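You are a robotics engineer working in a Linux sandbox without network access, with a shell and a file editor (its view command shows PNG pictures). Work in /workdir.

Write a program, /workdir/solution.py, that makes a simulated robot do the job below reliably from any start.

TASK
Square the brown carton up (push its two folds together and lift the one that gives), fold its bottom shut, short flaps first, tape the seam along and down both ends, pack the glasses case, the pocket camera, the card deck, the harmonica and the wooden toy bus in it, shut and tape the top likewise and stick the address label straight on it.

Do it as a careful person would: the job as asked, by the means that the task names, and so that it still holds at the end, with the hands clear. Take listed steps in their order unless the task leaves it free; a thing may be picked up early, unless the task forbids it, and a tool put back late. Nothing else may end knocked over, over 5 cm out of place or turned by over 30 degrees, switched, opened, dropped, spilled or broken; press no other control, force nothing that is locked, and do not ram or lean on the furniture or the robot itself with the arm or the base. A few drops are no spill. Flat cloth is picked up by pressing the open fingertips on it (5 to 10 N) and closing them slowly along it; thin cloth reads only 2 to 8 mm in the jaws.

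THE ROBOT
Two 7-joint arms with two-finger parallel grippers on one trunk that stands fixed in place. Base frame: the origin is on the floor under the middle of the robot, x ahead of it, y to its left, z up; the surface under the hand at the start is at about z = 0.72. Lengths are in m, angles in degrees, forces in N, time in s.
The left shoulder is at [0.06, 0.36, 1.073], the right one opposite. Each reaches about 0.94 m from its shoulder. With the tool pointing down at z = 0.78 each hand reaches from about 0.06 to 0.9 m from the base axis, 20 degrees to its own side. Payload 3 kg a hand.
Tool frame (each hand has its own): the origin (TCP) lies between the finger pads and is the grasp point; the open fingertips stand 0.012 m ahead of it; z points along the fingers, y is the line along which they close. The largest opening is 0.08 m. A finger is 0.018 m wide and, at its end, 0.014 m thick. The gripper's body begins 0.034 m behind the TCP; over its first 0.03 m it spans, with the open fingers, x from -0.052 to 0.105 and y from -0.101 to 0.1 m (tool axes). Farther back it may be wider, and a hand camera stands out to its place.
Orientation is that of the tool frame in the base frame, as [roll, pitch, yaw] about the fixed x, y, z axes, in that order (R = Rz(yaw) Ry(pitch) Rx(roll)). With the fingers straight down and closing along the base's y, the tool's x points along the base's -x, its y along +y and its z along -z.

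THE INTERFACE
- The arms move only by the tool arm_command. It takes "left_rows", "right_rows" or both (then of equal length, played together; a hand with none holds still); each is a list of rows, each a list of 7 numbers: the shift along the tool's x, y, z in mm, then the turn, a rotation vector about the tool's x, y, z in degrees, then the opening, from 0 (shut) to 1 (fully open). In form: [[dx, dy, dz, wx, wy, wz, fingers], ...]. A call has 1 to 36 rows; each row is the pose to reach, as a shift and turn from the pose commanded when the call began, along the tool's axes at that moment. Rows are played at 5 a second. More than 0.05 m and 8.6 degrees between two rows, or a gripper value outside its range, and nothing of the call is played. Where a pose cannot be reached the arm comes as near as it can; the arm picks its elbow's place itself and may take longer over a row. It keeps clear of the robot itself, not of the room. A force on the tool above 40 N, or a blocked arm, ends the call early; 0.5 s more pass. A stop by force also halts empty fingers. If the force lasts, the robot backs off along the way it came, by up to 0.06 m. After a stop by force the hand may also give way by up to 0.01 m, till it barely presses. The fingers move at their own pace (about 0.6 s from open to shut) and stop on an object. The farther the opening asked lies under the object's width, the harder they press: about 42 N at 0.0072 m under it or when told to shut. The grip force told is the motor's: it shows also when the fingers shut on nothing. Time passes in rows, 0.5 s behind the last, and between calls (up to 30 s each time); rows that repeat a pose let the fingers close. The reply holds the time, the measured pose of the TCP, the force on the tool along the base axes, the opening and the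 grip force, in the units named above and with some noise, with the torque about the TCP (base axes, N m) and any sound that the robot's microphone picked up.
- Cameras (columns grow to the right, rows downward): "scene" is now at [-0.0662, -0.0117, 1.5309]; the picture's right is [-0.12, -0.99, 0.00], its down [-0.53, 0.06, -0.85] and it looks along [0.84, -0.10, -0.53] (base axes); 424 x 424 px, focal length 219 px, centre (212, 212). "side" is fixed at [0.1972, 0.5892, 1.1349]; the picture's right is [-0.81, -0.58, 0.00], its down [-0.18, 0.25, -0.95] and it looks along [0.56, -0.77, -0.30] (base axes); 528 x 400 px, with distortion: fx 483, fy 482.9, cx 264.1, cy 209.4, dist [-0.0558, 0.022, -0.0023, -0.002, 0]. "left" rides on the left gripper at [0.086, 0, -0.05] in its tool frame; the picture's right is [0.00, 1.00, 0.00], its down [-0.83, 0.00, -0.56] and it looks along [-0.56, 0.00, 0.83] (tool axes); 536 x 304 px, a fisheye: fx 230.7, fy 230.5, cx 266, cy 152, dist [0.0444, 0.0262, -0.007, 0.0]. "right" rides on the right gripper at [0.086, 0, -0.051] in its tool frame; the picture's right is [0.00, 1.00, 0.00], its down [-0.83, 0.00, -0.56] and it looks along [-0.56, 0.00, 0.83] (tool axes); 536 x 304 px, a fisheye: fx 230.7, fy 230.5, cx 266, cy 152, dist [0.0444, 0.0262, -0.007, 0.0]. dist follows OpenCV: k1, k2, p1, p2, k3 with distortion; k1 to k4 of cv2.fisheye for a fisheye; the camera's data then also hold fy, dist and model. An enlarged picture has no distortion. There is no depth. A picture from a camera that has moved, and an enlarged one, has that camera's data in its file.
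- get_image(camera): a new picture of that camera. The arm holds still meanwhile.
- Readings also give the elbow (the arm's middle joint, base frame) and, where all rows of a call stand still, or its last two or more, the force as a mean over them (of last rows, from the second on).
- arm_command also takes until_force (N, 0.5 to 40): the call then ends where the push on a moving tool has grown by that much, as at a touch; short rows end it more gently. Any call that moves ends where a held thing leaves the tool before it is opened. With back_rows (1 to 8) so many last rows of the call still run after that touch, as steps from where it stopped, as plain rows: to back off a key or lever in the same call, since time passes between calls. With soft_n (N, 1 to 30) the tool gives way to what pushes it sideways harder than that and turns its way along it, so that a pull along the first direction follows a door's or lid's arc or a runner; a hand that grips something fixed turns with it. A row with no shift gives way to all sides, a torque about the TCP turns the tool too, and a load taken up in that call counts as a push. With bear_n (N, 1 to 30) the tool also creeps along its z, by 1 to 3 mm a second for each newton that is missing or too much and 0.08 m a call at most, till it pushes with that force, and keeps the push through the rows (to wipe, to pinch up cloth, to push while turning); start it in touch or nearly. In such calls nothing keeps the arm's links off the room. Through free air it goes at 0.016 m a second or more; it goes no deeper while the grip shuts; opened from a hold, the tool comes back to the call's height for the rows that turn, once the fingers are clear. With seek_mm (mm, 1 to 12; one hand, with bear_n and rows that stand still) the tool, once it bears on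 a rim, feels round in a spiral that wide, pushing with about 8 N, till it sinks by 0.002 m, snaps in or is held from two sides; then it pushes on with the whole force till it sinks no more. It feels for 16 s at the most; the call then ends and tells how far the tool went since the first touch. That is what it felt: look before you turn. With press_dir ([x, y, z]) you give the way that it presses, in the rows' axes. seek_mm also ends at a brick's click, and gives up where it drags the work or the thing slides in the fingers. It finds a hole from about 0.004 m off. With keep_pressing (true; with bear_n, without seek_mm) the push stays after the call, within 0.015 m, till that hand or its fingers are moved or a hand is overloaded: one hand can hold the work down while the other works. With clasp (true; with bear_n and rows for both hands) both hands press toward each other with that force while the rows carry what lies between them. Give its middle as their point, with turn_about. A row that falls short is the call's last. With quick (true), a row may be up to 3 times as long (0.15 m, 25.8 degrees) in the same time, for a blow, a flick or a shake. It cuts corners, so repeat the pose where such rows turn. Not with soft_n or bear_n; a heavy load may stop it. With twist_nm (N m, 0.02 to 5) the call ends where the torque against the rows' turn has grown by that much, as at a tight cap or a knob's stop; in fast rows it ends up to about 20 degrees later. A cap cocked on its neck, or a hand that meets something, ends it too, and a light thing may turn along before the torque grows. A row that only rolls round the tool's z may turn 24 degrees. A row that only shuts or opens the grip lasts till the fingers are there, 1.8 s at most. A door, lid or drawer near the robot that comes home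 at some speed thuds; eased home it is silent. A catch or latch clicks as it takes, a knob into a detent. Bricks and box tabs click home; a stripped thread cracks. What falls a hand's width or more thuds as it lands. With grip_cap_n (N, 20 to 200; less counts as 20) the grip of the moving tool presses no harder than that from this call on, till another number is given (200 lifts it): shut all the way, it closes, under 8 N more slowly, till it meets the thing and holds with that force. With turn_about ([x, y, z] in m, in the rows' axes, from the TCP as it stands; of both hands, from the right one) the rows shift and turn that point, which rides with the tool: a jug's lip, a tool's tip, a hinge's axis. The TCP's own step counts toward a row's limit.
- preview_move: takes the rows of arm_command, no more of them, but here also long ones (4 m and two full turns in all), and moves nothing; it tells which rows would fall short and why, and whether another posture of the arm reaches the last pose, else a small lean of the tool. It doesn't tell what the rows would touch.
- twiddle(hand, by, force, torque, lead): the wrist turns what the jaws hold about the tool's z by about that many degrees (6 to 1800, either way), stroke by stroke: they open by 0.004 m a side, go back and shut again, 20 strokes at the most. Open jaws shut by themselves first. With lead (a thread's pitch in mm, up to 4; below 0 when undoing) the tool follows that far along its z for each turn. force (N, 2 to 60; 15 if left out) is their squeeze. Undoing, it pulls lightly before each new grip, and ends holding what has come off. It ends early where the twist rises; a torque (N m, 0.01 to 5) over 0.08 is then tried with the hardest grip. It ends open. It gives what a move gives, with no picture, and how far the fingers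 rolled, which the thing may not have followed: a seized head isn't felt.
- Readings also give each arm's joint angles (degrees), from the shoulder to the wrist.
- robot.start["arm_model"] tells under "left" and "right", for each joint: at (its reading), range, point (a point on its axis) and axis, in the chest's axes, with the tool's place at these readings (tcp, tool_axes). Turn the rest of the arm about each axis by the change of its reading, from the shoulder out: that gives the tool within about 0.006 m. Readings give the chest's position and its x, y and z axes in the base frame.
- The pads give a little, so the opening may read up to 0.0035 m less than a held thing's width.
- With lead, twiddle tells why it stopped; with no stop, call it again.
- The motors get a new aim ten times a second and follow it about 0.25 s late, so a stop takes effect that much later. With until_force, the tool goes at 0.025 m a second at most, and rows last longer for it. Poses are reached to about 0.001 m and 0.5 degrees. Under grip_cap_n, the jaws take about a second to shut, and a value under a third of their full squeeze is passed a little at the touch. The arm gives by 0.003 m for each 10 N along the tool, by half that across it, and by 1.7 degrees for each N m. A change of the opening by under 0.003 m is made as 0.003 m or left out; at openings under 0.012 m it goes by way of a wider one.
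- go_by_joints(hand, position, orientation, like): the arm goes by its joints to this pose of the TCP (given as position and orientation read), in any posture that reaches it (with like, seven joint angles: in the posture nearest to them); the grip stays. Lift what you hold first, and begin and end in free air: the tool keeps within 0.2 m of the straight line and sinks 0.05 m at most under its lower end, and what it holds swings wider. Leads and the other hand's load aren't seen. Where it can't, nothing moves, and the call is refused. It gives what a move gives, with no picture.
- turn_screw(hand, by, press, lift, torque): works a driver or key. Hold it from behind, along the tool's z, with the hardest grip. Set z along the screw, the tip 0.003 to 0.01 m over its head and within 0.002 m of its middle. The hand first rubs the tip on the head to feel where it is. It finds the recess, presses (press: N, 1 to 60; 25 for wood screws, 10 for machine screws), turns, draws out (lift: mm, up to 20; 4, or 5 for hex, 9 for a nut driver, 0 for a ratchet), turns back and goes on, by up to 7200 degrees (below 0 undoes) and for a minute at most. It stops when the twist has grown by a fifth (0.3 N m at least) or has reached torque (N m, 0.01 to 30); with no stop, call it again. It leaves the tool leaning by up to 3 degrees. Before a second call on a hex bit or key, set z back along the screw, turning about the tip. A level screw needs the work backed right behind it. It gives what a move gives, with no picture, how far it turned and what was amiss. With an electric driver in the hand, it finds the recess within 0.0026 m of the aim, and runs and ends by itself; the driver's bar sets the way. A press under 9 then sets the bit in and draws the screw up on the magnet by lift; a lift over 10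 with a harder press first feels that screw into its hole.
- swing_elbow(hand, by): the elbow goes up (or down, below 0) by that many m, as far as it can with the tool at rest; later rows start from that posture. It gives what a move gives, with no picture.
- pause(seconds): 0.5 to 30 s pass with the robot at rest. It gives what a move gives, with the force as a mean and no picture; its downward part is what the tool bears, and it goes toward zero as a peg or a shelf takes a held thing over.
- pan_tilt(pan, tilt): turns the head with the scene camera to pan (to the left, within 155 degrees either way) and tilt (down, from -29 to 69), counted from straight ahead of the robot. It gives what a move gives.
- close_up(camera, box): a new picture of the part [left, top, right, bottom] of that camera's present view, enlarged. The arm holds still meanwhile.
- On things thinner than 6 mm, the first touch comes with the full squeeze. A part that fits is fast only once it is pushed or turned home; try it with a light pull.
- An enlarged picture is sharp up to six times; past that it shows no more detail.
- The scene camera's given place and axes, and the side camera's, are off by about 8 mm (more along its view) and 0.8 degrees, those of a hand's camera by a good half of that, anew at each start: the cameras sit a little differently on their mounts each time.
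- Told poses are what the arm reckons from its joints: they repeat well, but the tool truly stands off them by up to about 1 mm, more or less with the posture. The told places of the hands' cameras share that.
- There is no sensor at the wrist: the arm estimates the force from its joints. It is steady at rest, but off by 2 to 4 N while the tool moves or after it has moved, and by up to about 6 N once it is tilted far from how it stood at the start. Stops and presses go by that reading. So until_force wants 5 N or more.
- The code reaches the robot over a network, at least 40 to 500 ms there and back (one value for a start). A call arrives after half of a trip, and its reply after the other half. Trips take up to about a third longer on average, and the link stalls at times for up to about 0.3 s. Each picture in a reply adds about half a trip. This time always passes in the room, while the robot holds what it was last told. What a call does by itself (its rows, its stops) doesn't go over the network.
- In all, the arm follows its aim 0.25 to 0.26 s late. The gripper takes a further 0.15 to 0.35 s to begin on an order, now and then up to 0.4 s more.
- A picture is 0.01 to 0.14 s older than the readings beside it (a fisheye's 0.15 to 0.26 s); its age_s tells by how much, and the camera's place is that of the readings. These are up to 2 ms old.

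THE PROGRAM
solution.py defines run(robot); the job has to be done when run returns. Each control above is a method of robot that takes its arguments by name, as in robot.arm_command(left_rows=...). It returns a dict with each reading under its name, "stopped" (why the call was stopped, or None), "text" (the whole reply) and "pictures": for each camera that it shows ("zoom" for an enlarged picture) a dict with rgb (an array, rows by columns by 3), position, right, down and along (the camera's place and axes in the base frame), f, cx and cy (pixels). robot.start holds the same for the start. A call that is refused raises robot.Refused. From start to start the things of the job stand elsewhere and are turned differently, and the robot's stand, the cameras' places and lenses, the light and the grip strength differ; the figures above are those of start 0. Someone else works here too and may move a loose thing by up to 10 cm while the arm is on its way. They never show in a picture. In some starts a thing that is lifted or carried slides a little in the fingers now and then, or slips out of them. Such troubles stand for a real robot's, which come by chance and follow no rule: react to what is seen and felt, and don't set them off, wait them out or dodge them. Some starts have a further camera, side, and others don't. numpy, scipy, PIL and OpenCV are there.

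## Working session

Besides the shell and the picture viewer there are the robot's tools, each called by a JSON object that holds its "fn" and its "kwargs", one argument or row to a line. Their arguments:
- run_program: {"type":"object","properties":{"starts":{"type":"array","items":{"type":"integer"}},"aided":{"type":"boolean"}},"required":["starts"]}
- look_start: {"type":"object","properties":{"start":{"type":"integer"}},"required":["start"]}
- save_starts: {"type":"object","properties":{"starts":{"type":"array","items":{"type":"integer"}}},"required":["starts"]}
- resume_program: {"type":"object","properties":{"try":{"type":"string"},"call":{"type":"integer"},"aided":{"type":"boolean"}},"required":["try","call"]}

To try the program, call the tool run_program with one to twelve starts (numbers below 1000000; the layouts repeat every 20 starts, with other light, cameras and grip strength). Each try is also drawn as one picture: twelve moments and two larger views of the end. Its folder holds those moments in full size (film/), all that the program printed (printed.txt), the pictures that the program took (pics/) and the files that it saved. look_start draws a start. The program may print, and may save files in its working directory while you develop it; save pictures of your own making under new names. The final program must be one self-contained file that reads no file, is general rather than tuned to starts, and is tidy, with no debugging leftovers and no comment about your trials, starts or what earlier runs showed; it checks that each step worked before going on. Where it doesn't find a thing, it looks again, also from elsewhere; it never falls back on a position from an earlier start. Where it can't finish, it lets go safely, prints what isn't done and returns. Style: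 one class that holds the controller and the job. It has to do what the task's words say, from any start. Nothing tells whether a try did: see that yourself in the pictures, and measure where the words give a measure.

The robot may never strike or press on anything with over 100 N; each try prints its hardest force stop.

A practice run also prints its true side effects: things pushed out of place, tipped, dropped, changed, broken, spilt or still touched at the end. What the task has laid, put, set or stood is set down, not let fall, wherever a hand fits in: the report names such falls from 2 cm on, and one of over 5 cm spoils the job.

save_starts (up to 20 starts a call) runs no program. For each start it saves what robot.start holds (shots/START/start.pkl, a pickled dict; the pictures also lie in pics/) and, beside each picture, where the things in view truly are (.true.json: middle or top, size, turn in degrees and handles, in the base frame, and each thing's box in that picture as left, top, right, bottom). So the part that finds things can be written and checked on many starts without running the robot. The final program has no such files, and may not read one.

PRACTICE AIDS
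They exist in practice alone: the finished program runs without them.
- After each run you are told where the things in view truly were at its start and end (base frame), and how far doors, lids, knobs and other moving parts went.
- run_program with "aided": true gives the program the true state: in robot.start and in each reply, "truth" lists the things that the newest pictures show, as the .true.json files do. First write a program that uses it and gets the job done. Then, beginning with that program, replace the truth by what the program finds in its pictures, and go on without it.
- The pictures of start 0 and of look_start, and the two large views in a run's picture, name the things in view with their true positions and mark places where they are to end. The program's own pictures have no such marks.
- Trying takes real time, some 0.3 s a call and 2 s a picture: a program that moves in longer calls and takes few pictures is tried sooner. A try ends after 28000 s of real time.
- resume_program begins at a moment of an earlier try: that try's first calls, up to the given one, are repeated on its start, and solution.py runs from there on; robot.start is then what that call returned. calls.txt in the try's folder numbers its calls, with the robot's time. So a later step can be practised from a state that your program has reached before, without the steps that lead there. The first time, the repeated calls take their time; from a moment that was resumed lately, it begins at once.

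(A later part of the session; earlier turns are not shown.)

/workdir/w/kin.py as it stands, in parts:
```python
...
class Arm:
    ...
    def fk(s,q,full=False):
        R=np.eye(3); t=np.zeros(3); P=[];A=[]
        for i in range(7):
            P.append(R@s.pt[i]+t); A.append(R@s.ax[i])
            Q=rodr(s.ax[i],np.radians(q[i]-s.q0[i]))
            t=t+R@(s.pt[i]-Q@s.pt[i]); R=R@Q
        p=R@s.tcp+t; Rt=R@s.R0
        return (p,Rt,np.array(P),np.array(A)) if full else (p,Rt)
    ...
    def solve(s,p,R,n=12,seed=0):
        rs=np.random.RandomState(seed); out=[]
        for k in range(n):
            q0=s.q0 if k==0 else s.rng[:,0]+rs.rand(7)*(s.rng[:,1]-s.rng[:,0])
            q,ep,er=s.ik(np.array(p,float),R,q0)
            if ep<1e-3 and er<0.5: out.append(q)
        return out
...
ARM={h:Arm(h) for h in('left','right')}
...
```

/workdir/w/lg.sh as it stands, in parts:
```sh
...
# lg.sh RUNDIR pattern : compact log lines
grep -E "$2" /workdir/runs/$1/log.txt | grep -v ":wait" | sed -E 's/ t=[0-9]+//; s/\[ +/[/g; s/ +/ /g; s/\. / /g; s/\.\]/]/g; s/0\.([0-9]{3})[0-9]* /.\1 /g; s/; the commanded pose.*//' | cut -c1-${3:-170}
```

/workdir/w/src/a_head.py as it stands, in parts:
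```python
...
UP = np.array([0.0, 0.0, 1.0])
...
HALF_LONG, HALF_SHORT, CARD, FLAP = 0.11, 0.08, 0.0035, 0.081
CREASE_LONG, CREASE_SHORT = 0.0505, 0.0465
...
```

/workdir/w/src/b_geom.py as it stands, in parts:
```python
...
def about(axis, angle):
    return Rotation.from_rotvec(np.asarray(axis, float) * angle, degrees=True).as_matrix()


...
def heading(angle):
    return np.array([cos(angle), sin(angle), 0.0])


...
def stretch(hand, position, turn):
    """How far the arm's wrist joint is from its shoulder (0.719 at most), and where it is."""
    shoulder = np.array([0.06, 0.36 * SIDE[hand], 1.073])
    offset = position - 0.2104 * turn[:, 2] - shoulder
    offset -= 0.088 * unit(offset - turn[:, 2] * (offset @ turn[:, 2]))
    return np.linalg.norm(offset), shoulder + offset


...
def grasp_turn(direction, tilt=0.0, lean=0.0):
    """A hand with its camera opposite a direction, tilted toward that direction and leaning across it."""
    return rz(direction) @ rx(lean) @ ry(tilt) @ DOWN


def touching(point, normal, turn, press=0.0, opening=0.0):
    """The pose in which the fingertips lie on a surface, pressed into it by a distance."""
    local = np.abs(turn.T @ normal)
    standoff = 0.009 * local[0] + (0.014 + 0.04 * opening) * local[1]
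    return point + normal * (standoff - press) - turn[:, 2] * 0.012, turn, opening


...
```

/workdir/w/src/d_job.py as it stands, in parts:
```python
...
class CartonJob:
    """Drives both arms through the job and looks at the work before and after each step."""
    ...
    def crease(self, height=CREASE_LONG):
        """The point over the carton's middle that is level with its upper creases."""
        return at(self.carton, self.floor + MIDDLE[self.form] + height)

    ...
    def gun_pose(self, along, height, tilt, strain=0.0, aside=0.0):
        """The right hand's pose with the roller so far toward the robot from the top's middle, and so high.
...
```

```bash
cd /workdir && for s in 0 2 17; do echo == $s; grep -E "roll_gun|draw_tape|put_gun|back_off|true carton" runs/076_start$s/log.txt | tail -9 | sed -E 's/ t=[0-9]+//; s/\[ +/[/g; s/ +/ /g; s/; the commanded pose.*//' | cut -c1-240; done; cat w/kin.py
```

```text
== 0
478 put_gun_back |r p[0.6832 -0.6272 0.7838] F[0. 0. -6.] g0.0218 q-7,44,-14,105,53,18,-64
480 put_gun_back |r p[0.6838 -0.6271 0.7608] F[1. -0. 2.] g0.0562 q-8,47,-12,103,54,17,-65
481 put_gun_back |r p[0.6622 -0.5264 1.0283] F[-0. -0. -1.] g0.0562 q15,9,-32,121,18,32,-27
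482 back_off |l p[0.7329 -0.1098 0.8482] F[2. 2. 4.] g0.0800 q23,77,3,34,49,72,75
483 back_off |l p[0.7424 -0.0812 0.863 ] F[-1. 4. 1.] g0.0800 q21,72,3,41,49,73,73
484 back_off |l p[0.7417 -0.0808 0.9739] F[1. 0. 1.] g0.0800 q21,61,3,44,48,77,78
485 back_off |r p[0.6629 -0.5265 1.0284] F[-1. -1. 0.] g0.0659 q15,9,-32,121,18,32,-28
486 back_off |r p[0.6484 -0.5261 1.0664] F[0. 1. 0.] g0.0659 q16,3,-33,122,11,35,-23
487 back_off |r p[0.6485 -0.5261 1.0664] F[0. 0. 0.] g0.0659 q16,3,-33,122,11,35,-23
== 2
504 put_gun_back |r p[0.6808 -0.645 0.7833] F[1. 0. -5.] g0.0224 q-4,45,-19,103,56,21,-64
506 put_gun_back |r p[0.6808 -0.6447 0.7599] F[4. -2. 1.] g0.0563 q-6,48,-17,101,57,20,-65
507 put_gun_back |r p[0.6607 -0.5443 1.0273] F[1. -3. -1.] g0.0563 q19,10,-38,120,20,33,-29
508 back_off |l p[0.7301 -0.1111 0.8485] F[-0. 0. 3.] g0.0795 q26,73,-2,41,56,71,73
509 back_off |l p[0.7409 -0.0828 0.8733] F[1. 1. 1.] g0.0795 q24,69,-2,45,56,72,72
510 back_off |l p[0.7405 -0.0822 0.985 ] F[1. 1. 1.] g0.0795 q23,59,-2,47,54,77,77
511 back_off |r p[0.6607 -0.5444 1.0269] F[2. -2. 0.] g0.0664 q19,10,-38,120,21,33,-29
512 back_off |r p[0.647 -0.5432 1.0652] F[2. -4. 0.] g0.0664 q21,4,-39,121,13,36,-24
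513 back_off |r p[0.6471 -0.5433 1.065 ] F[3. -4. 0.] g0.0664 q21,4,-39,121,13,36,-24
== 17
479 put_gun_back |r p[0.6869 -0.6501 0.7825] F[-2. 1. -3.] g0.0220 q-21,44,-2,103,34,15,-55
481 put_gun_back |r p[0.6873 -0.6503 0.7585] F[-2. 1. 2.] g0.0562 q-20,47,-3,101,37,15,-57
482 put_gun_back |r p[0.6666 -0.5505 1.0271] F[-2. -2. 0.] g0.0562 q-3,10,-15,118,15,33,-29
483 back_off |l p[0.735 -0.1097 0.848 ] F[0. 3. 1.] g0.0799 q25,78,0,32,53,73,76
484 back_off |l p[0.7436 -0.0809 0.8628] F[0. 2. -1.] g0.0799 q23,72,-1,39,53,74,73
485 back_off |l p[0.7443 -0.0808 0.9729] F[0. 2. -3.] g0.0799 q22,62,0,43,52,78,78
486 back_off |r p[0.6668 -0.5505 1.0271] F[-2. -2. 1.] g0.0659 q-3,10,-14,118,15,33,-29
487 back_off |r p[0.6533 -0.5512 1.0648] F[-2. 1. 0.] g0.0659 q-3,5,-15,119,12,37,-27
488 back_off |r p[0.6534 -0.5511 1.0646] F[-2. 1. 0.] g0.0659 q-3,5,-15,119,12,37,-27
import numpy as np, pickle
from scipy.spatial.transform import Rotation as Rot
from base import *
ST=pickle.load(open('/workdir/shots/0/start.pkl','rb'))
CH=np.array([0,0,1.073])
def rodr(a,t):
    K=np.array([[0,-a[2],a[1]],[a[2],0,-a[0]],[-a[1],a[0],0]]); return np.eye(3)+np.sin(t)*K+(1-np.cos(t))*K@K
class Arm:
    def __init__(s,h,st=ST):
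        m=st['arm_model'][h]; s.h=h
        s.q0=np.array(m['at']); s.rng=np.array(m['range']); s.pt=np.array(m['point'])+CH; s.ax=np.array([unit(a) for a in m['axis']])
        s.tcp=np.array(m['tcp'])+CH; s.R0=Rot.from_matrix(np.array(m['tool_axes']).T).as_matrix()
    def fk(s,q,full=False):
        R=np.eye(3); t=np.zeros(3); P=[];A=[]
        for i in range(7):
            P.append(R@s.pt[i]+t); A.append(R@s.ax[i])
            Q=rodr(s.ax[i],np.radians(q[i]-s.q0[i]))
            t=t+R@(s.pt[i]-Q@s.pt[i]); R=R@Q
        p=R@s.tcp+t; Rt=R@s.R0
        return (p,Rt,np.array(P),np.array(A)) if full else (p,Rt)
    def ik(s,p,R,q,it=60,margin=3,centre=0.0):
        q=np.array(q,float); lo,hi=s.rng[:,0]+margin,s.rng[:,1]-margin
        for k in range(it):
            pp,RR,P,A=s.fk(q,True)
            e=np.r_[p-pp,0.3*Rot.from_matrix(R@RR.T).as_rotvec()]
            if np.linalg.norm(e)<2e-4 and (centre==0 or k>8): break
            J=np.vstack([np.cross(A,pp-P).T,0.3*A.T])
            w=np.ones(7)
            for _ in range(3):
                Jw=J*w; Ji=Jw.T@np.linalg.inv(Jw@Jw.T+1e-4*np.eye(6))
                dq=w*(Ji@e)
                if centre:
                    u=(q-(lo+hi)/2)/((hi-lo)/2); g=-centre*u**5
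                    dq+=w*((np.eye(7)-Ji@Jw)@g)
                bad=((q<=lo+1e-6)&(dq<0))|((q>=hi-1e-6)&(dq>0))
                if not (bad&(w>0)).any(): break
                w[bad]=0
            dq=np.degrees(dq); dq*=min(1,15/max(1e-9,abs(dq).max()))
            q=np.clip(q+dq,lo,hi)
        pp,RR=s.fk(q)
        return q,np.linalg.norm(p-pp),np.degrees(np.linalg.norm(Rot.from_matrix(R@RR.T).as_rotvec()))
    def solve(s,p,R,n=12,seed=0):
        rs=np.random.RandomState(seed); out=[]
        for k in range(n):
            q0=s.q0 if k==0 else s.rng[:,0]+rs.rand(7)*(s.rng[:,1]-s.rng[:,0])
            q,ep,er=s.ik(np.array(p,float),R,q0)
            if ep<1e-3 and er<0.5: out.append(q)
        return out
    def track(s,poses,q=None,centre=0.1):
        q=s.q0 if q is None else q; out=[]
        for p,R in poses:
            q,ep,er=s.ik(np.array(p,float),R,q,centre=centre,it=25); out.append((q,ep,er))
        return out
ARM={h:Arm(h) for h in('left','right')}
def RX(a): return Rot.from_euler('x',a,degrees=True).as_matrix()
def RY(a): return Rot.from_euler('y',a,degrees=True).as_matrix()
def RZ(a): return Rot.from_euler('z',a,degrees=True).as_matrix()
def interp(a,b,step=0.03,ang=6):
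    rv=Rot.from_matrix(a[1].T@b[1]).as_rotvec(); p0,p1=np.array(a[0],float),np.array(b[0],float)
    n=max(1,int(np.ceil(max(np.linalg.norm(p1-p0)/step,np.degrees(np.linalg.norm(rv))/ang))))
    return [(p0+(p1-p0)*k/n,a[1]@Rot.from_rotvec(rv*k/n).as_matrix()) for k in range(1,n+1)]
def check(h,keys,q=None,verbose=True):
    A=ARM[h]; q=A.q0 if q is None else q; cur=A.fk(q); worst=0
    for k in keys:
        o=A.track(interp(cur,k),q); q=o[-1][0]; cur=k
        ep=max(x[1] for x in o); er=max(x[2] for x in o); worst=max(worst,ep)
        if verbose:
            P=A.fk(q,True)[2]
            print(h,np.round(k[0],3),'q',np.round(q).astype(int),'err %.0fmm %.0fdeg'%(ep*1e3,er),'elbow',np.round(P[3],2),'wrist',np.round(P[5],2),'d=%.3f'%np.linalg.norm(P[5]-P[0]))
    return q,worst
```

```bash
cd /workdir && for s in 0 2 17; do echo == $s; grep -E "roll_gun|draw_tape" runs/076_start$s/log.txt | awk '{ if ($0 ~ /p\[ ?0\.[45]/) print }' | sed -E 's/ t=[0-9]+//; s/\[ +/[/g; s/ +/ /g; s/; the commanded pose.*//; s/right hand out of reach, approached as far as the arm can//; s/ T\[[^]]*\]//' | cut -c1-200; done; for s in 075_start8 073_start3; do echo == $s; grep -E "roll_gun|draw_tape" runs/$s/log.txt | awk '{ if ($0 ~ /p\[ ?0\.[45]/) print }' | sed -E 's/ t=[0-9]+//; s/\[ +/[/g; s/ +/ /g; s/ T\[[^]]*\]//' | cut -c1-150; done; cd w; python -c "
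from kin import *
print(ARM['right'].rng)"
```

```text
== 0
137 roll_gun |r p[0.5577 -0.1164 1.1061] F[2. -1. 4.] g0.0218 q13,-11,5,140,109,42,23 ## heard: rip, rip, rip
138 roll_gun |r p[0.4283 -0.0659 1.0022] F[2. 0. -4.] g0.0218 q13,-14,21,162,160,55,-56
139 roll_gun |r p[0.4378 -0.0692 1.0013] F[1. 1. -4.] g0.0218 q12,-12,21,162,160,58,-62 ## heard: rip
140 roll_gun |r p[0.4318 -0.0663 0.963 ] F[-14. 4. 8.] g0.0246 q11,-3,21,162,161,66,-70 ## heard: rip
141 roll_gun |r p[0.4273 -0.066 0.964 ] F[1. -0. -4.] g0.0218 q12,-6,21,162,160,61,-59
142 roll_gun |r p[0.507 -0.0961 1.1737] F[2. 1. -4.] g0.0218 q20,-24,6,144,110,33,22 ## heard: snap
145 draw_tape |r p[0.553 -0.2644 1.1736] F[2. 1. -4.] g0.0218 q9,-23,-11,143,87,52,26
146 draw_tape |l p[0.5397 0.2805 1.0999] F[-1. 0. 1.] g0.0800 q15,-12,-5,127,-1,64,-19
475 roll_gun |r p[0.5679 -0.0983 1.0273] F[2. -3. 3.] g0.0218 q11,-1,10,138,126,40,7 ## heard: rip, rip, rip
476 roll_gun |r p[0.4674 -0.0494 0.9714] F[1. -1. -2.] g0.0218 q33,-2,0,153,163,52,-52 ## : row 13 (row 13: joint 5 at its end (1 is at the shoulder); short by 0.012 m and 3.0 degrees)
== 2
134 roll_gun |r p[0.5597 -0.1119 1.1077] F[3. -1. 1.] g0.0221 q7,-11,12,139,111,41,24 ## heard: rip, rip, rip
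135 roll_gun |r p[0.4299 -0.0589 1.0026] F[1. -1. -5.] g0.0221 q9,-13,26,161,163,54,-56
136 roll_gun |r p[0.4368 -0.0618 1.0015] F[-4. 1. -6.] g0.0235 q8,-12,26,161,162,57,-61 ## heard: rip
137 roll_gun |r p[0.437 -0.0617 0.9589] F[-2. -1. -4.] g0.0235 q7,-2,26,161,163,64,-67 ## heard: rip
138 roll_gun |r p[0.4289 -0.0588 0.9653] F[4. -1. -6.] g0.0235 q8,-6,27,161,163,60,-59
139 roll_gun |r p[0.509 -0.091 1.1768] F[1. -0. -6.] g0.0230 q17,-24,9,143,111,32,23 ## heard: snap
142 draw_tape |r p[0.5553 -0.2596 1.1768] F[3. -1. -5.] g0.0230 q7,-23,-8,143,89,51,27
143 draw_tape |l p[0.5399 0.2801 1.0997] F[0. -1. -1.] g0.0801 q15,-11,-5,127,-1,64,-19
494 roll_gun |r p[0.564 -0.1016 1.0267] F[2. -1. 2.] g0.0230 q11,-1,9,139,124,42,7 ## heard: rip, rip, rip
495 roll_gun |r p[0.4379 -0.0426 0.9225] F[3. -1. -6.] g0.0221 q132,-30,-105,156,162,59,-94 ## heard: rip
496 roll_gun |r p[0.4443 -0.0452 0.9227] F[-1. -1. -4.] g0.0241 q134,-30,-107,156,161,61,-97 ## heard: rip
497 roll_gun |r p[0.4444 -0.0457 0.8873] F[-0. -1. -5.] g0.0241 q139,-39,-117,154,156,64,-104 ## heard: rip
498 roll_gun |r p[0.4366 -0.0417 0.8924] F[4. -1. -4.] g0.0241 q137,-39,-113,154,158,60,-100
499 roll_gun |r p[0.5149 -0.0783 1.0964] F[3. -2. -5.] g0.0232 q97,-32,-65,137,147,11,-38 ## heard: snap
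502 draw_tape |r p[0.5379 -0.169 1.0906] F[4. -2. -4.] g0.0227 q93,-48,-68,138,126,1,-31 ## the right forearm leant on something, up to 137 N / stopped in row 4 (right hand): the arm was blocked (fore
== 17
136 roll_gun |r p[0.5615 -0.1152 1.1056] F[-4. 1. 6.] g0.0220 q9,-11,10,139,111,41,23 ## heard: rip, rip, rip
137 roll_gun |r p[0.4328 -0.0623 1.0006] F[-4. 1. -2.] g0.0220 q8,-13,27,161,162,55,-56
138 roll_gun |r p[0.4413 -0.0652 1.0012] F[-4. 2. -2.] g0.0223 q7,-11,26,161,162,57,-61 ## heard: rip
139 roll_gun |r p[0.4363 -0.0623 0.962 ] F[-20. 10. 10.] g0.0248 q6,-3,27,161,163,66,-71
140 roll_gun |r p[0.4313 -0.0616 0.9632] F[-4. 2. -2.] g0.0230 q7,-5,27,161,163,60,-60 ## heard: rip
141 roll_gun |r p[0.5104 -0.094 1.1739] F[-4. 2. -2.] g0.0223 q16,-24,10,143,112,32,22 ## heard: snap
144 draw_tape |r p[0.5567 -0.2638 1.1736] F[-4. 2. -3.] g0.0223 q6,-22,-7,143,89,51,26
145 draw_tape |l p[0.5403 0.2801 1.0999] F[-0. 2. 0.] g0.0799 q16,-11,-6,127,-1,64,-19
476 roll_gun |r p[0.5694 -0.1002 1.0254] F[-3. 1. 6.] g0.0220 q11,0,9,138,126,41,7 ## heard: rip, rip, rip
477 roll_gun |r p[0.4679 -0.0507 0.9678] F[-5. 1. -2.] g0.0220 q16,-1,17,154,163,53,-52 ## : row 13 (row 13: joint 5 at its end (1 is at the shoulder); short by 0.01 m and 3.0 degrees)
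== 075_start8
132 roll_gun |r p[0.5591 -0.1177 1.1064] F[3. -0. 9.] g0.0221 q16,-11,2,140,109,40,23 ## heard: rip, rip, rip
133 roll_gun |r p[0.4298 -0.0649 1.0015] F[3. 2. 2.] g0.0221 q18,-13,16,162,161,54,-57
134 roll_gun |r p[0.4363 -0.0677 1.0004] F[-2. 4. -0.] g0.0240 q17,-11,16,161,160,57,-62 ## heard: rip
135 roll_gun |r p[0.4363 -0.0678 0.958 ] F[-0. 3. 2.] g0.0240 q16,-3,16,161,161,64,-67 ## heard: rip
136 roll_gun |r p[0.4283 -0.0649 0.9634] F[4. 2. -1.] g0.0240 q17,-5,16,162,161,60,-60
137 roll_gun |r p[0.508 -0.0967 1.1741] F[1. 2. -1.] g0.0234 q25,-24,2,143,111,30,21 ## heard: snap
140 draw_tape |r p[0.5541 -0.2651 1.1746] F[2. 2. -1.] g0.0234 q14,-23,-15,143,86,49,27
141 draw_tape |l p[0.5402 0.2802 1.0997] F[-0. 0. 4.] g0.0800 q14,-11,-4,127,0,64,-20
== 073_start3
443 roll_gun |r p[0.437 -0.0658 0.9252] F[-4. 3. -1.] g0.0220 q7,3,23,160,159,66,-63 ## heard: rip, rip, rip, rip
444 roll_gun |r p[0.44 -0.0667 0.9239] F[-7. 3. -2.] g0.0220 q7,4,23,159,158,66,-63
445 roll_gun |r p[0.4408 -0.0672 0.8914] F[-6. 3. -2.] g0.0223 q6,11,21,158,157,70,-67 ## heard: rip
446 roll_gun |r p[0.4282 -0.0618 0.8924] F[-1. 1. -3.] g0.0223 q7,11,22,159,159,71,-69
447 roll_gun |r p[0.5097 -0.0932 1.0975] F[1. 1. -4.] g0.0220 q10,-17,15,147,122,39,8 ## heard: snap
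448 draw_tape |r p[0.5563 -0.262 1.0981] F[2. 2. -4.] g0.0220 q-1,-15,-1,146,97,56,14
449 draw_tape |l p[0.5391 0.2811 1.1001] F[0. -0. 1.] g0.0796 q8,-12,1,127,0,64,-21
[[-164.  164.]
 [ -99.   99.]
 [-164.  164.]
 [   6.  174.]
 [-164.  164.]
 [ -33.  179.]
 [-209.  119.]]
```

View /workdir/runs/076_start11/film.png

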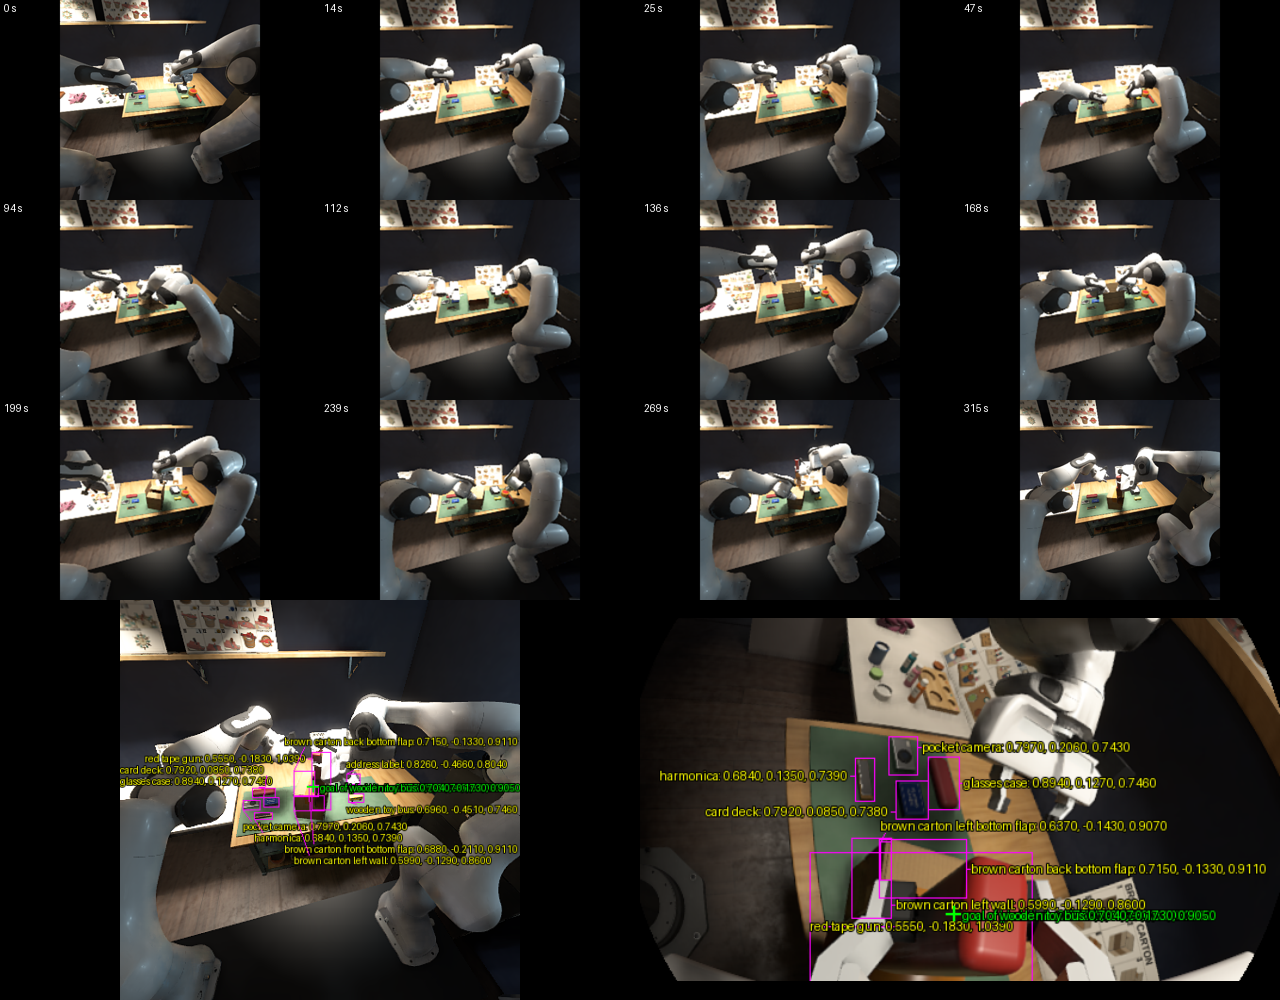

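```bash
cd /workdir/w && cat > k8.py <<'E'
import sys
sys.path.insert(0,'/workdir/w')
from kin import ARM,Rot
exec(open('/workdir/w/lib.py').read())
A=ARM['right']
def ikfix(p,R,q,q3,it=60):
    q=np.array(q,float); q[2]=q3
    for k in range(it):
        pp,RR,P,Ax=A.fk(q,True); e=np.r_[p-pp,0.3*Rot.from_matrix(R@RR.T).as_rotvec()]
        if np.linalg.norm(e)<1e-4: return q
        J=np.vstack([np.cross(Ax,pp-P).T,0.3*Ax.T]); J[:,2]=0
        dq=np.degrees(J.T@np.linalg.solve(J@J.T+1e-5*np.eye(6),e)); q+=dq*min(1,12/abs(dq).max())
    return None
def job(x,y,psi,form):
    j=CartonJob.__new__(CartonJob); j.floor=.729; j.form=form; j.carton=np.r_[x,y,psi,90,90,90,90,90]; j.gun_slide=0; return j
if __name__=='__main__':
  for form in('inverted','upright'):
    for (x,y,psi) in[(.703,-.168,-25),(.703,-.168,-17),(.703,-.168,-10),(.703,-.168,0),(.703,-.21,-17),(.703,-.25,-17),(.703,-.21,-10),(.703,-.25,-10),(.73,-.25,-17),(.73,-.25,-10)]:
        j=job(x,y,psi,form); s='%s %.3f %.3f %d: '%(form[:3],x,y,psi)
        for key in[(.131,0,-68,0),(.121,-.007,-70,-5)]:
            p,R,_=j.gun_pose(*key)
            for q3 in(0,25):
                q=ikfix(p,R,[13,-14,21,160,160,55,-56],q3); s+=' None' if q is None else ' [%d %d|%d %d %d]'%(q[0],q[1],q[3],q[4],q[5])
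        s+=' far '+' '.join('%.3f'%stretch('right',*j.gun_pose(-.135,-.05,t,3)[:2])[0] for t in(20,10))
        print(s)
E
python k8.py
```

```text
inv 0.703 -0.168 -25:  [37 -11|157 168 49] [13 -12|157 168 50] [36 -8|158 168 55] [12 -9|158 169 56] far 0.713 0.676
inv 0.703 -0.168 -17:  [30 -16|163 149 52] [6 -18|164 150 56] [28 -12|163 150 58] [4 -14|164 151 61] far 0.748 0.709
inv 0.703 -0.168 -10:  [21 -19|166 131 58] [-2 -21|167 133 65] [19 -14|166 133 64] [-4 -16|167 134 68] far 0.777 0.736
inv 0.703 -0.168 0:  [5 -18|166 106 71] [-19 -20|167 109 79] [4 -13|165 108 74] [-20 -15|166 110 80] far 0.815 0.773
inv 0.703 -0.210 -17:  [22 -20|167 140 55] [0 -22|168 142 60] [20 -15|167 142 61] [-2 -17|167 143 65] far 0.753 0.712
inv 0.703 -0.250 -17:  [14 -23|169 131 58] [-8 -25|171 134 65] [12 -18|169 133 63] [-10 -20|170 135 69] far 0.759 0.718
inv 0.703 -0.210 -10:  [12 -22|169 122 62] [-11 -24|170 125 70] [10 -17|168 124 67] [-13 -18|169 126 73] far 0.780 0.739
inv 0.703 -0.250 -10:  [2 -23|170 113 67] [-21 -25|171 116 76] [1 -17|169 115 71] [-22 -19|170 118 78] far 0.786 0.744
inv 0.730 -0.250 -17:  [13 -17|165 130 59] [-10 -20|166 132 65] [11 -13|165 132 64] [-12 -15|165 134 68] far 0.785 0.745
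inv 0.730 -0.250 -10:  [2 -17|166 113 67] [-22 -19|166 116 74] [1 -13|165 115 71] [-23 -14|165 117 76] far 0.812 0.771
upr 0.703 -0.168 -25:  [36 3|157 168 63] [10 3|157 168 63] [35 7|157 169 69] [9 7|157 168 69] far 0.716 0.677
upr 0.703 -0.168 -17:  [27 0|162 151 67] [2 0|162 151 67] [26 4|162 151 73] [0 4|162 150 72] far 0.750 0.709
upr 0.703 -0.168 -10:  [18 -1|165 134 70] [-6 -1|165 134 71] [16 3|163 134 75] [-8 3|163 133 74] far 0.779 0.737
upr 0.703 -0.168 0:  [3 0|163 109 76] [-21 0|163 109 76] [2 4|162 110 80] [-22 5|161 109 78] far 0.816 0.773
upr 0.703 -0.210 -17:  [19 -2|166 143 69] [-4 -2|166 143 70] [18 2|165 143 75] [-7 2|164 142 74] far 0.755 0.713
upr 0.703 -0.250 -17:  [11 -3|168 134 71] [-13 -4|168 135 72] [9 1|166 134 76] [-15 1|166 134 76] far 0.761 0.719
upr 0.703 -0.210 -10:  [9 -2|167 125 73] [-15 -3|167 125 74] [7 2|165 125 77] [-17 2|165 125 76] far 0.782 0.740
upr 0.703 -0.250 -10:  [0 -3|167 116 75] [-24 -3|167 116 76] [-1 2|166 116 79] [-26 2|166 116 78] far 0.787 0.744
upr 0.730 -0.250 -17:  [10 0|163 133 70] [-14 0|163 133 70] [9 4|162 133 75] [-16 4|162 133 74] far 0.787 0.745
upr 0.730 -0.250 -10:  [0 0|163 116 74] [-24 0|163 116 74] [0 4|161 116 78] [-26 5|161 116 76] far 0.814 0.771
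```

```bash
cd /workdir/w && cat > k9.py <<'E'
exec(open('/workdir/w/k8.py').read().split("if __name__")[0])
def ev(x,y,psi,form):
    j=job(x,y,psi,form); along,across=heading(psi),heading(psi+90)
    Q=[ikfix(*j.gun_pose(*key)[:2],[13,-14,21,160,160,55,-56],10) for key in[(.131,0,-68,0),(.121,-.007,-70,-5),(.124,-.05,-70,0),(.135,-.05,-68,0)]]
    Q=np.array([q if q is not None else np.full(7,199) for q in Q])
    far=[stretch('right',*j.gun_pose(-.135,-.05 if form=='inverted' else -.0425,t,3)[:2])[0] for t in(20,)]
    hold=touching(j.crease(CREASE_LONG+CARD/2)+across*.055,UP,grasp_turn(psi+95,50),opening=.9)
    seam=touching(j.crease()-along*.075,UP,grasp_turn(psi+135,45),opening=.6)
    return Q[:,3].max(),Q[:,4].max(),far[0],stretch('left',*hold[:2])[0],stretch('left',*seam[:2])[0]
for x in(.67,.685):
  for y in(-.19,-.21,-.23):
    print(x,y,' '.join('| %d q4 %d q5 %d far %.3f L %.3f %.3f'%(psi,*np.max([ev(x,y,psi,f) for f in('inverted','upright')],0)) for psi in(-19,-22,-25)))
print(ev(.703,-.168,-25,'upright'))
j=job(.685,-.2,-22,'inverted'); roller=j.crease()-heading(-22)*.121
for name,ax in(('yaw',UP),('steer',heading(-22))):
    for a in(-6,0,6):
        p,R,_=j.gun_pose(.121,-.007,-70,-5); T=about(ax,a); print(name,a,np.round(ikfix(roller+T@(p-roller),T@R,[13,-14,21,160,160,55,-56],10)),end=' ')
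        p,R,_=j.gun_pose(-.135,-.05,20,3); r2=j.crease(0)+heading(-22)*.135; print('far %.3f'%stretch('right',r2+T@(p-r2),T@R)[0])
E
python k9.py
```

```text
0.67 -0.19 | -19 q4 169 q5 156 far 0.711 L 0.668 0.555 | -22 q4 167 q5 163 far 0.698 L 0.678 0.556 | -25 q4 165 q5 170 far 0.685 L 0.689 0.556
0.67 -0.21 | -19 q4 171 q5 152 far 0.713 L 0.677 0.569 | -22 q4 169 q5 159 far 0.701 L 0.687 0.569 | -25 q4 167 q5 166 far 0.688 L 0.698 0.569
0.67 -0.23 | -19 q4 173 q5 147 far 0.716 L 0.687 0.582 | -22 q4 171 q5 155 far 0.704 L 0.697 0.582 | -25 q4 169 q5 163 far 0.692 L 0.708 0.582
0.685 -0.19 | -19 q4 167 q5 154 far 0.726 L 0.681 0.566 | -22 q4 165 q5 161 far 0.713 L 0.691 0.567 | -25 q4 163 q5 168 far 0.700 L 0.702 0.568
0.685 -0.21 | -19 q4 169 q5 150 far 0.728 L 0.690 0.579 | -22 q4 167 q5 157 far 0.716 L 0.701 0.579 | -25 q4 165 q5 164 far 0.703 L 0.711 0.580
0.685 -0.23 | -19 q4 171 q5 146 far 0.731 L 0.700 0.593 | -22 q4 169 q5 153 far 0.719 L 0.710 0.593 | -25 q4 167 q5 161 far 0.706 L 0.721 0.593
(np.float64(157.9719739257537), np.float64(168.87387160398882), np.float64(0.7154051409057542), np.float64(0.7090481271890335), np.float64(0.5680744790713557))
yaw -6 [ 26. -14.  10. 164. 171.  56. -69.] far 0.690
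yaw 0 [ 21. -16.  10. 166. 159.  58. -63.] far 0.712
yaw 6 [ 16. -17.  10. 168. 146.  62. -58.] far 0.735
steer -6 [ 24. -16.  10. 163. 159.  48. -64.] far 0.719
steer 0 [ 21. -16.  10. 166. 159.  58. -63.] far 0.712
steer 6 [ 19. -14.  10. 169. 158.  68. -63.] far 0.707
```

```bash
cd /workdir && cat > w/jl.py <<'E'
import re,sys,glob,collections,numpy as np
rng=np.array([[-164,164],[-99,99],[-164,164],[6,174],[-164,164],[-33,179],[-209,119]])
R=collections.defaultdict(list)
for f in sys.argv[1:]:
    st=''
    for l in open(f):
        if l.startswith('====='): st=l.split()[1]
        for h,q in re.findall(r'\|([lr]) p[^|#]*? q([-\d,]+)',l):
            R[int(st),l.split()[1],h].append([int(x) for x in q.split(',')])
for k,q in sorted(R.items()):
    q=np.array(q); lo,hi=q.min(0),q.max(0); r=rng.copy()
    if k[2]=='l': r[6]=[-119,209]
    m=np.minimum(lo-r[:,0],r[:,1]-hi)
    if m.min()<14 or abs(q[:,2]).max()>36: print(k,'margin j%d %d'%(m.argmin()+1,m.min()),'q3',lo[2],hi[2],'q1',lo[0],hi[0])
E
python w/jl.py runs/076_start{0,17,5,14}/log.txt runs/073_start3/log.txt | grep -v -E "roll_gun|put_gun|back_off"; grep -h -E "leant|touch" runs/076_start*/log.txt | grep -v "t=31" | sed -E 's/\|.*##//' | cut -c1-150 | head -20; grep -B3 -A8 "force on the tool changed" runs/076_start2/log.txt | sed -E 's/ t=[0-9]+//; s/\[ +/[/g; s/ +/ /g; s/; the commanded pose.*//' | cut -c1-190
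```

```text
(1, 'push_folds', 'l') margin j7 24 q3 2 47 q1 -24 28
(4, 'swing', 'r') margin j7 4 q3 1 8 q1 4 21
(7, 'roll', 'l') margin j7 -2 q3 15 28 q1 1 9
(10, 'approach', 'r') margin j7 7 q3 0 2 q1 36 37
(10, 'lay_in', 'r') margin j7 9 q3 -15 3 q1 7 43
(10, 'pick', 'r') margin j7 1 q3 -3 0 q1 37 42
(11, 'approach', 'r') margin j7 7 q3 2 2 q1 36 36
(11, 'attempt', 'l') margin j4 40 q3 -45 -44 q1 36 36
(11, 'lay_in', 'r') margin j7 10 q3 -8 7 q1 3 43
(11, 'pick', 'r') margin j7 1 q3 -3 0 q1 37 42
(12, 'approach', 'r') margin j7 1 q3 -9 -7 q1 44 47
(12, 'lay_in', 'r') margin j7 4 q3 -26 0 q1 12 52
(12, 'pick', 'r') margin j7 1 q3 -13 0 q1 37 51
(14, 'approach', 'r') margin j7 6 q3 -13 1 q1 32 42
(14, 'lay_in', 'r') margin j7 5 q3 -12 4 q1 8 42
(14, 'pick', 'r') margin j7 1 q3 -14 2 q1 33 43
(19, 'lay_label', 'l') margin j2 12 q3 14 23 q1 17 22
(19, 'lay_label', 'r') margin j6 43 q3 -63 -29 q1 33 56
(19, 'see_carton', 'r') margin j4 69 q3 -41 5 q1 -3 39
(20, 'park', 'r') margin j4 60 q3 -46 -46 q1 16 16
144 draw_tape t=306  the right forearm leant on something, up to 114 N / stopped in row 4 (right hand): the arm was blocked (forearm on something outs
145 put_gun_back t=306  the right forearm leant on something, up to 46 N / stopped in row 2 (right hand): the arm was blocked (forearm on something ou
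146 back_off t=308  the right forearm leant on something, up to 13 N
147 back_off t=309  the right forearm leant on something, up to 4 N
234 lower t=479  the right forearm leant on something, up to 10 N
235 lay_in t=481  the right forearm leant on something, up to 14 N
236 lay_in t=482  the right forearm leant on something, up to 12 N
232 lower t=514  the right forearm leant on something, up to 8 N
233 lay_in t=516  the right forearm leant on something, up to 9 N
234 lay_in t=517  the right forearm leant on something, up to 6 N
502 draw_tape t=1050  the right forearm leant on something, up to 137 N / stopped in row 4 (right hand): the arm was blocked (forearm on something out
 true pocket camera [0.783 0.171 89. ]
 true pocket camera [0.783 0.171 89. ]
255 pick |l p[0.7834 0.1714 0.8042] F[0. 0. 0.] g0.0798 q30,58,-26,74,45,55,77
256 pick |l p[0.7835 0.1716 0.765 ] F[2. 2. 1.] g0.0798 q28,62,-24,71,46,53,76 ## stopped in row 6 (left hand): the force on the tool changed by as much as was asked
257 back_off |l p[0.7836 0.1711 0.765 ] F[1. 2. 1.] g0.0798 q29,62,-24,71,46,53,76
258 back_off |l p[0.7831 0.1818 0.8032] F[1. 1. -2.] g0.0798 q29,57,-25,75,45,55,76
259 back_off |l p[0.7826 0.1818 0.9726] F[0. 3. -2.] g0.0798 q30,43,-29,74,37,68,82
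260 back_off |r p[0.5401 -0.64 1.1003] F[2. -3. 0.] g0.0801 q-15,0,-15,113,0,65,-60
261 back_off |r p[0.5395 -0.6401 1.1404] F[0. -2. -1.] g0.0801 q-15,-1,-15,109,0,71,-60
262 back_off |r p[0.5395 -0.6401 1.1403] F[0. -2. -1.] g0.0801 q-15,-1,-15,109,0,71,-60
263 see_carton |l p[0.6618 -0.0509 1.0138] F[0. 0. -1.] g0.0798 q37,35,-4,75,3,68,-57 |r p[0.6617 -0.3903 1.0141] F[0. -1. 1.] g0.0801 q-2,12,0,110,0,56,-93
264 settle:wait |l p[0.6617 -0.0512 1.0138] F[-0. 0. -1.] g0.0798 |r p[0.6617 -0.3906 1.0141] F[-0. -1. 1.] g0.0801
--
328 pick |l p[0.8809 0.0931 0.8185] F[0. 3. -1.] g0.0568 q23,73,-15,46,49,41,93
329 bring_over |l p[0.5825 0.0898 0.8198] F[2. 2. 0.] g0.0568 q27,28,0,123,79,21,40
330 bring_over |l p[0.583 0.0904 0.7896] F[1. 3. -1.] g0.0568 q26,32,1,120,84,20,35
331 lower |l p[0.583 0.0904 0.7623] F[-0. 3. 2.] g0.0566 q25,36,2,118,88,19,30 ## stopped in row 6 (left hand): the force on the tool changed by as much as was asked
332 bring_over |l p[0.583 0.0904 0.7623] F[0. 3. 1.] g0.0798 q25,36,2,118,88,19,30
333 bring_over |l p[0.5829 0.0897 0.8433] F[1. 2. -0.] g0.0798 q27,24,0,124,75,21,45
334 attempt |l p[0.5405 0.4392 1.0201] F[0. 1. -2.] g0.0798 q12,-7,-21,134,-3,52,-37
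335 pick |r p[0.5812 0.0909 0.9924] F[1. -3. -1.] g0.0795 q38,24,0,99,15,47,119
336 approach:wait |l p[0.5403 0.4397 1.0202] F[-0. 2. 1.] g0.0798 |r p[0.5802 0.0915 0.9924] F[2. -1. -0.] g0.0795
337 get_image right
 true glasses case [0.585 0.087 85. ]
338 approach |r p[0.5815 0.0738 0.8605] F[2. -1. 0.] g0.0795 q43,34,-4,105,25,32,113
```

```bash
cd /workdir && grep -E "true pocket|truth" runs/076_start2/log.txt | cut -c1-110 | head -24; grep -E "truth brown|truth card" runs/076_start{0,17}/log.txt | cut -c1-130; cd w; python -c "
from kin import *
print(ARM['left'].rng.tolist())"
```

```text
   true pocket camera [ 0.783  0.171 89.   ]
   truth card deck [0.583, 0.09, 0.829] yaw -90.0 tilt 0 [0.819, 0.838]
   truth brown carton [0.6, -0.222, 0.781] yaw 90.0 tilt 90 [0.731, 0.832]
   truth card deck [0.682, -0.303, 0.746] yaw 0.0 tilt 0 [0.736, 0.755]
   true pocket camera [ 0.783  0.171 89.   ]
   true pocket camera [ 0.783  0.171 89.   ]
   true pocket camera [ 0.783  0.171 89.   ]
   true pocket camera [ 0.723  0.143 89.   ]
   true pocket camera [ 0.723  0.143 89.   ]
   true pocket camera [ 0.723  0.143 89.   ]
   true pocket camera [ 0.582  0.089 90.   ]
   true pocket camera [ 0.582  0.089 90.   ]
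   true pocket camera [ 0.582  0.089 90.   ]
   truth pocket camera [0.58, 0.09, 0.833] yaw -90.0 tilt 0 [0.819, 0.847]
   truth brown carton [0.601, -0.22, 0.781] yaw 90.0 tilt 90 [0.731, 0.832]
   truth card deck [0.682, -0.301, 0.746] yaw 0.0 tilt 0 [0.736, 0.755]
   truth pocket camera [0.681, -0.139, 0.75] yaw 0.0 tilt 0 [0.736, 0.764]
   truth glasses case [0.582, 0.088, 0.836] yaw -95.0 tilt 0 [0.819, 0.853]
   truth brown carton [0.601, -0.22, 0.781] yaw 90.0 tilt 90 [0.731, 0.832]
   truth card deck [0.682, -0.301, 0.746] yaw 0.0 tilt 0 [0.736, 0.755]
   truth pocket camera [0.681, -0.139, 0.75] yaw 0.0 tilt 0 [0.736, 0.764]
   truth glasses case [0.684, -0.22, 0.75] yaw 0.0 tilt 0 [0.733, 0.767]
   truth toy bus [0.697, -0.486, 0.833] yaw -90.0 tilt 15 [0.811, 0.854]
   truth brown carton [0.601, -0.22, 0.781] yaw 90.0 tilt 90 [0.731, 0.832]
runs/076_start0/log.txt:   truth card deck [0.589, 0.091, 0.829] yaw -90.0 tilt 0 [0.819, 0.838]
runs/076_start0/log.txt:   truth brown carton [0.604, -0.222, 0.781] yaw 92.0 tilt 90 [0.731, 0.832]
runs/076_start0/log.txt:   truth card deck [0.688, -0.303, 0.746] yaw 0.0 tilt 0 [0.736, 0.755]
runs/076_start0/log.txt:   truth brown carton [0.605, -0.22, 0.781] yaw 92.0 tilt 90 [0.731, 0.832]
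runs/076_start0/log.txt:   truth card deck [0.689, -0.301, 0.746] yaw 0.0 tilt 0 [0.736, 0.755]
runs/076_start0/log.txt:   truth brown carton [0.604, -0.22, 0.781] yaw 92.0 tilt 90 [0.731, 0.832]
runs/076_start0/log.txt:   truth card deck [0.688, -0.301, 0.746] yaw 0.0 tilt 0 [0.736, 0.755]
runs/076_start0/log.txt:   truth brown carton [0.604, -0.22, 0.781] yaw 92.0 tilt 90 [0.731, 0.832]
runs/076_start0/log.txt:   truth card deck [0.688, -0.301, 0.746] yaw 0.0 tilt 0 [0.736, 0.755]
runs/076_start0/log.txt:   truth brown carton [0.604, -0.22, 0.781] yaw 92.0 tilt 90 [0.731, 0.832]
runs/076_start0/log.txt:   truth card deck [0.688, -0.301, 0.746] yaw 0.0 tilt 0 [0.736, 0.755]
runs/076_start17/log.txt:   truth card deck [0.585, 0.091, 0.829] yaw -90.0 tilt 0 [0.819, 0.838]
runs/076_start17/log.txt:   truth brown carton [0.606, -0.224, 0.781] yaw 92.0 tilt 90 [0.731, 0.832]
runs/076_start17/log.txt:   truth card deck [0.693, -0.304, 0.746] yaw 1.0 tilt 0 [0.736, 0.755]
runs/076_start17/log.txt:   truth brown carton [0.605, -0.223, 0.781] yaw 92.0 tilt 90 [0.731, 0.832]
runs/076_start17/log.txt:   truth card deck [0.693, -0.303, 0.746] yaw 1.0 tilt 0 [0.736, 0.755]
runs/076_start17/log.txt:   truth brown carton [0.605, -0.223, 0.781] yaw 92.0 tilt 90 [0.731, 0.832]
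runs/076_start17/log.txt:   truth card deck [0.693, -0.303, 0.746] yaw 1.0 tilt 0 [0.736, 0.755]
runs/076_start17/log.txt:   truth brown carton [0.605, -0.223, 0.781] yaw 92.0 tilt 90 [0.731, 0.832]
runs/076_start17/log.txt:   truth card deck [0.693, -0.303, 0.746] yaw 1.0 tilt 0 [0.736, 0.755]
runs/076_start17/log.txt:   truth brown carton [0.605, -0.223, 0.781] yaw 92.0 tilt 90 [0.731, 0.832]
runs/076_start17/log.txt:   truth card deck [0.693, -0.303, 0.746] yaw 1.0 tilt 0 [0.736, 0.755]
[[-164.0, 164.0], [-99.0, 99.0], [-164.0, 164.0], [6.0, 174.0], [-164.0, 164.0], [-33.0, 179.0], [-209.0, 119.0]]
```

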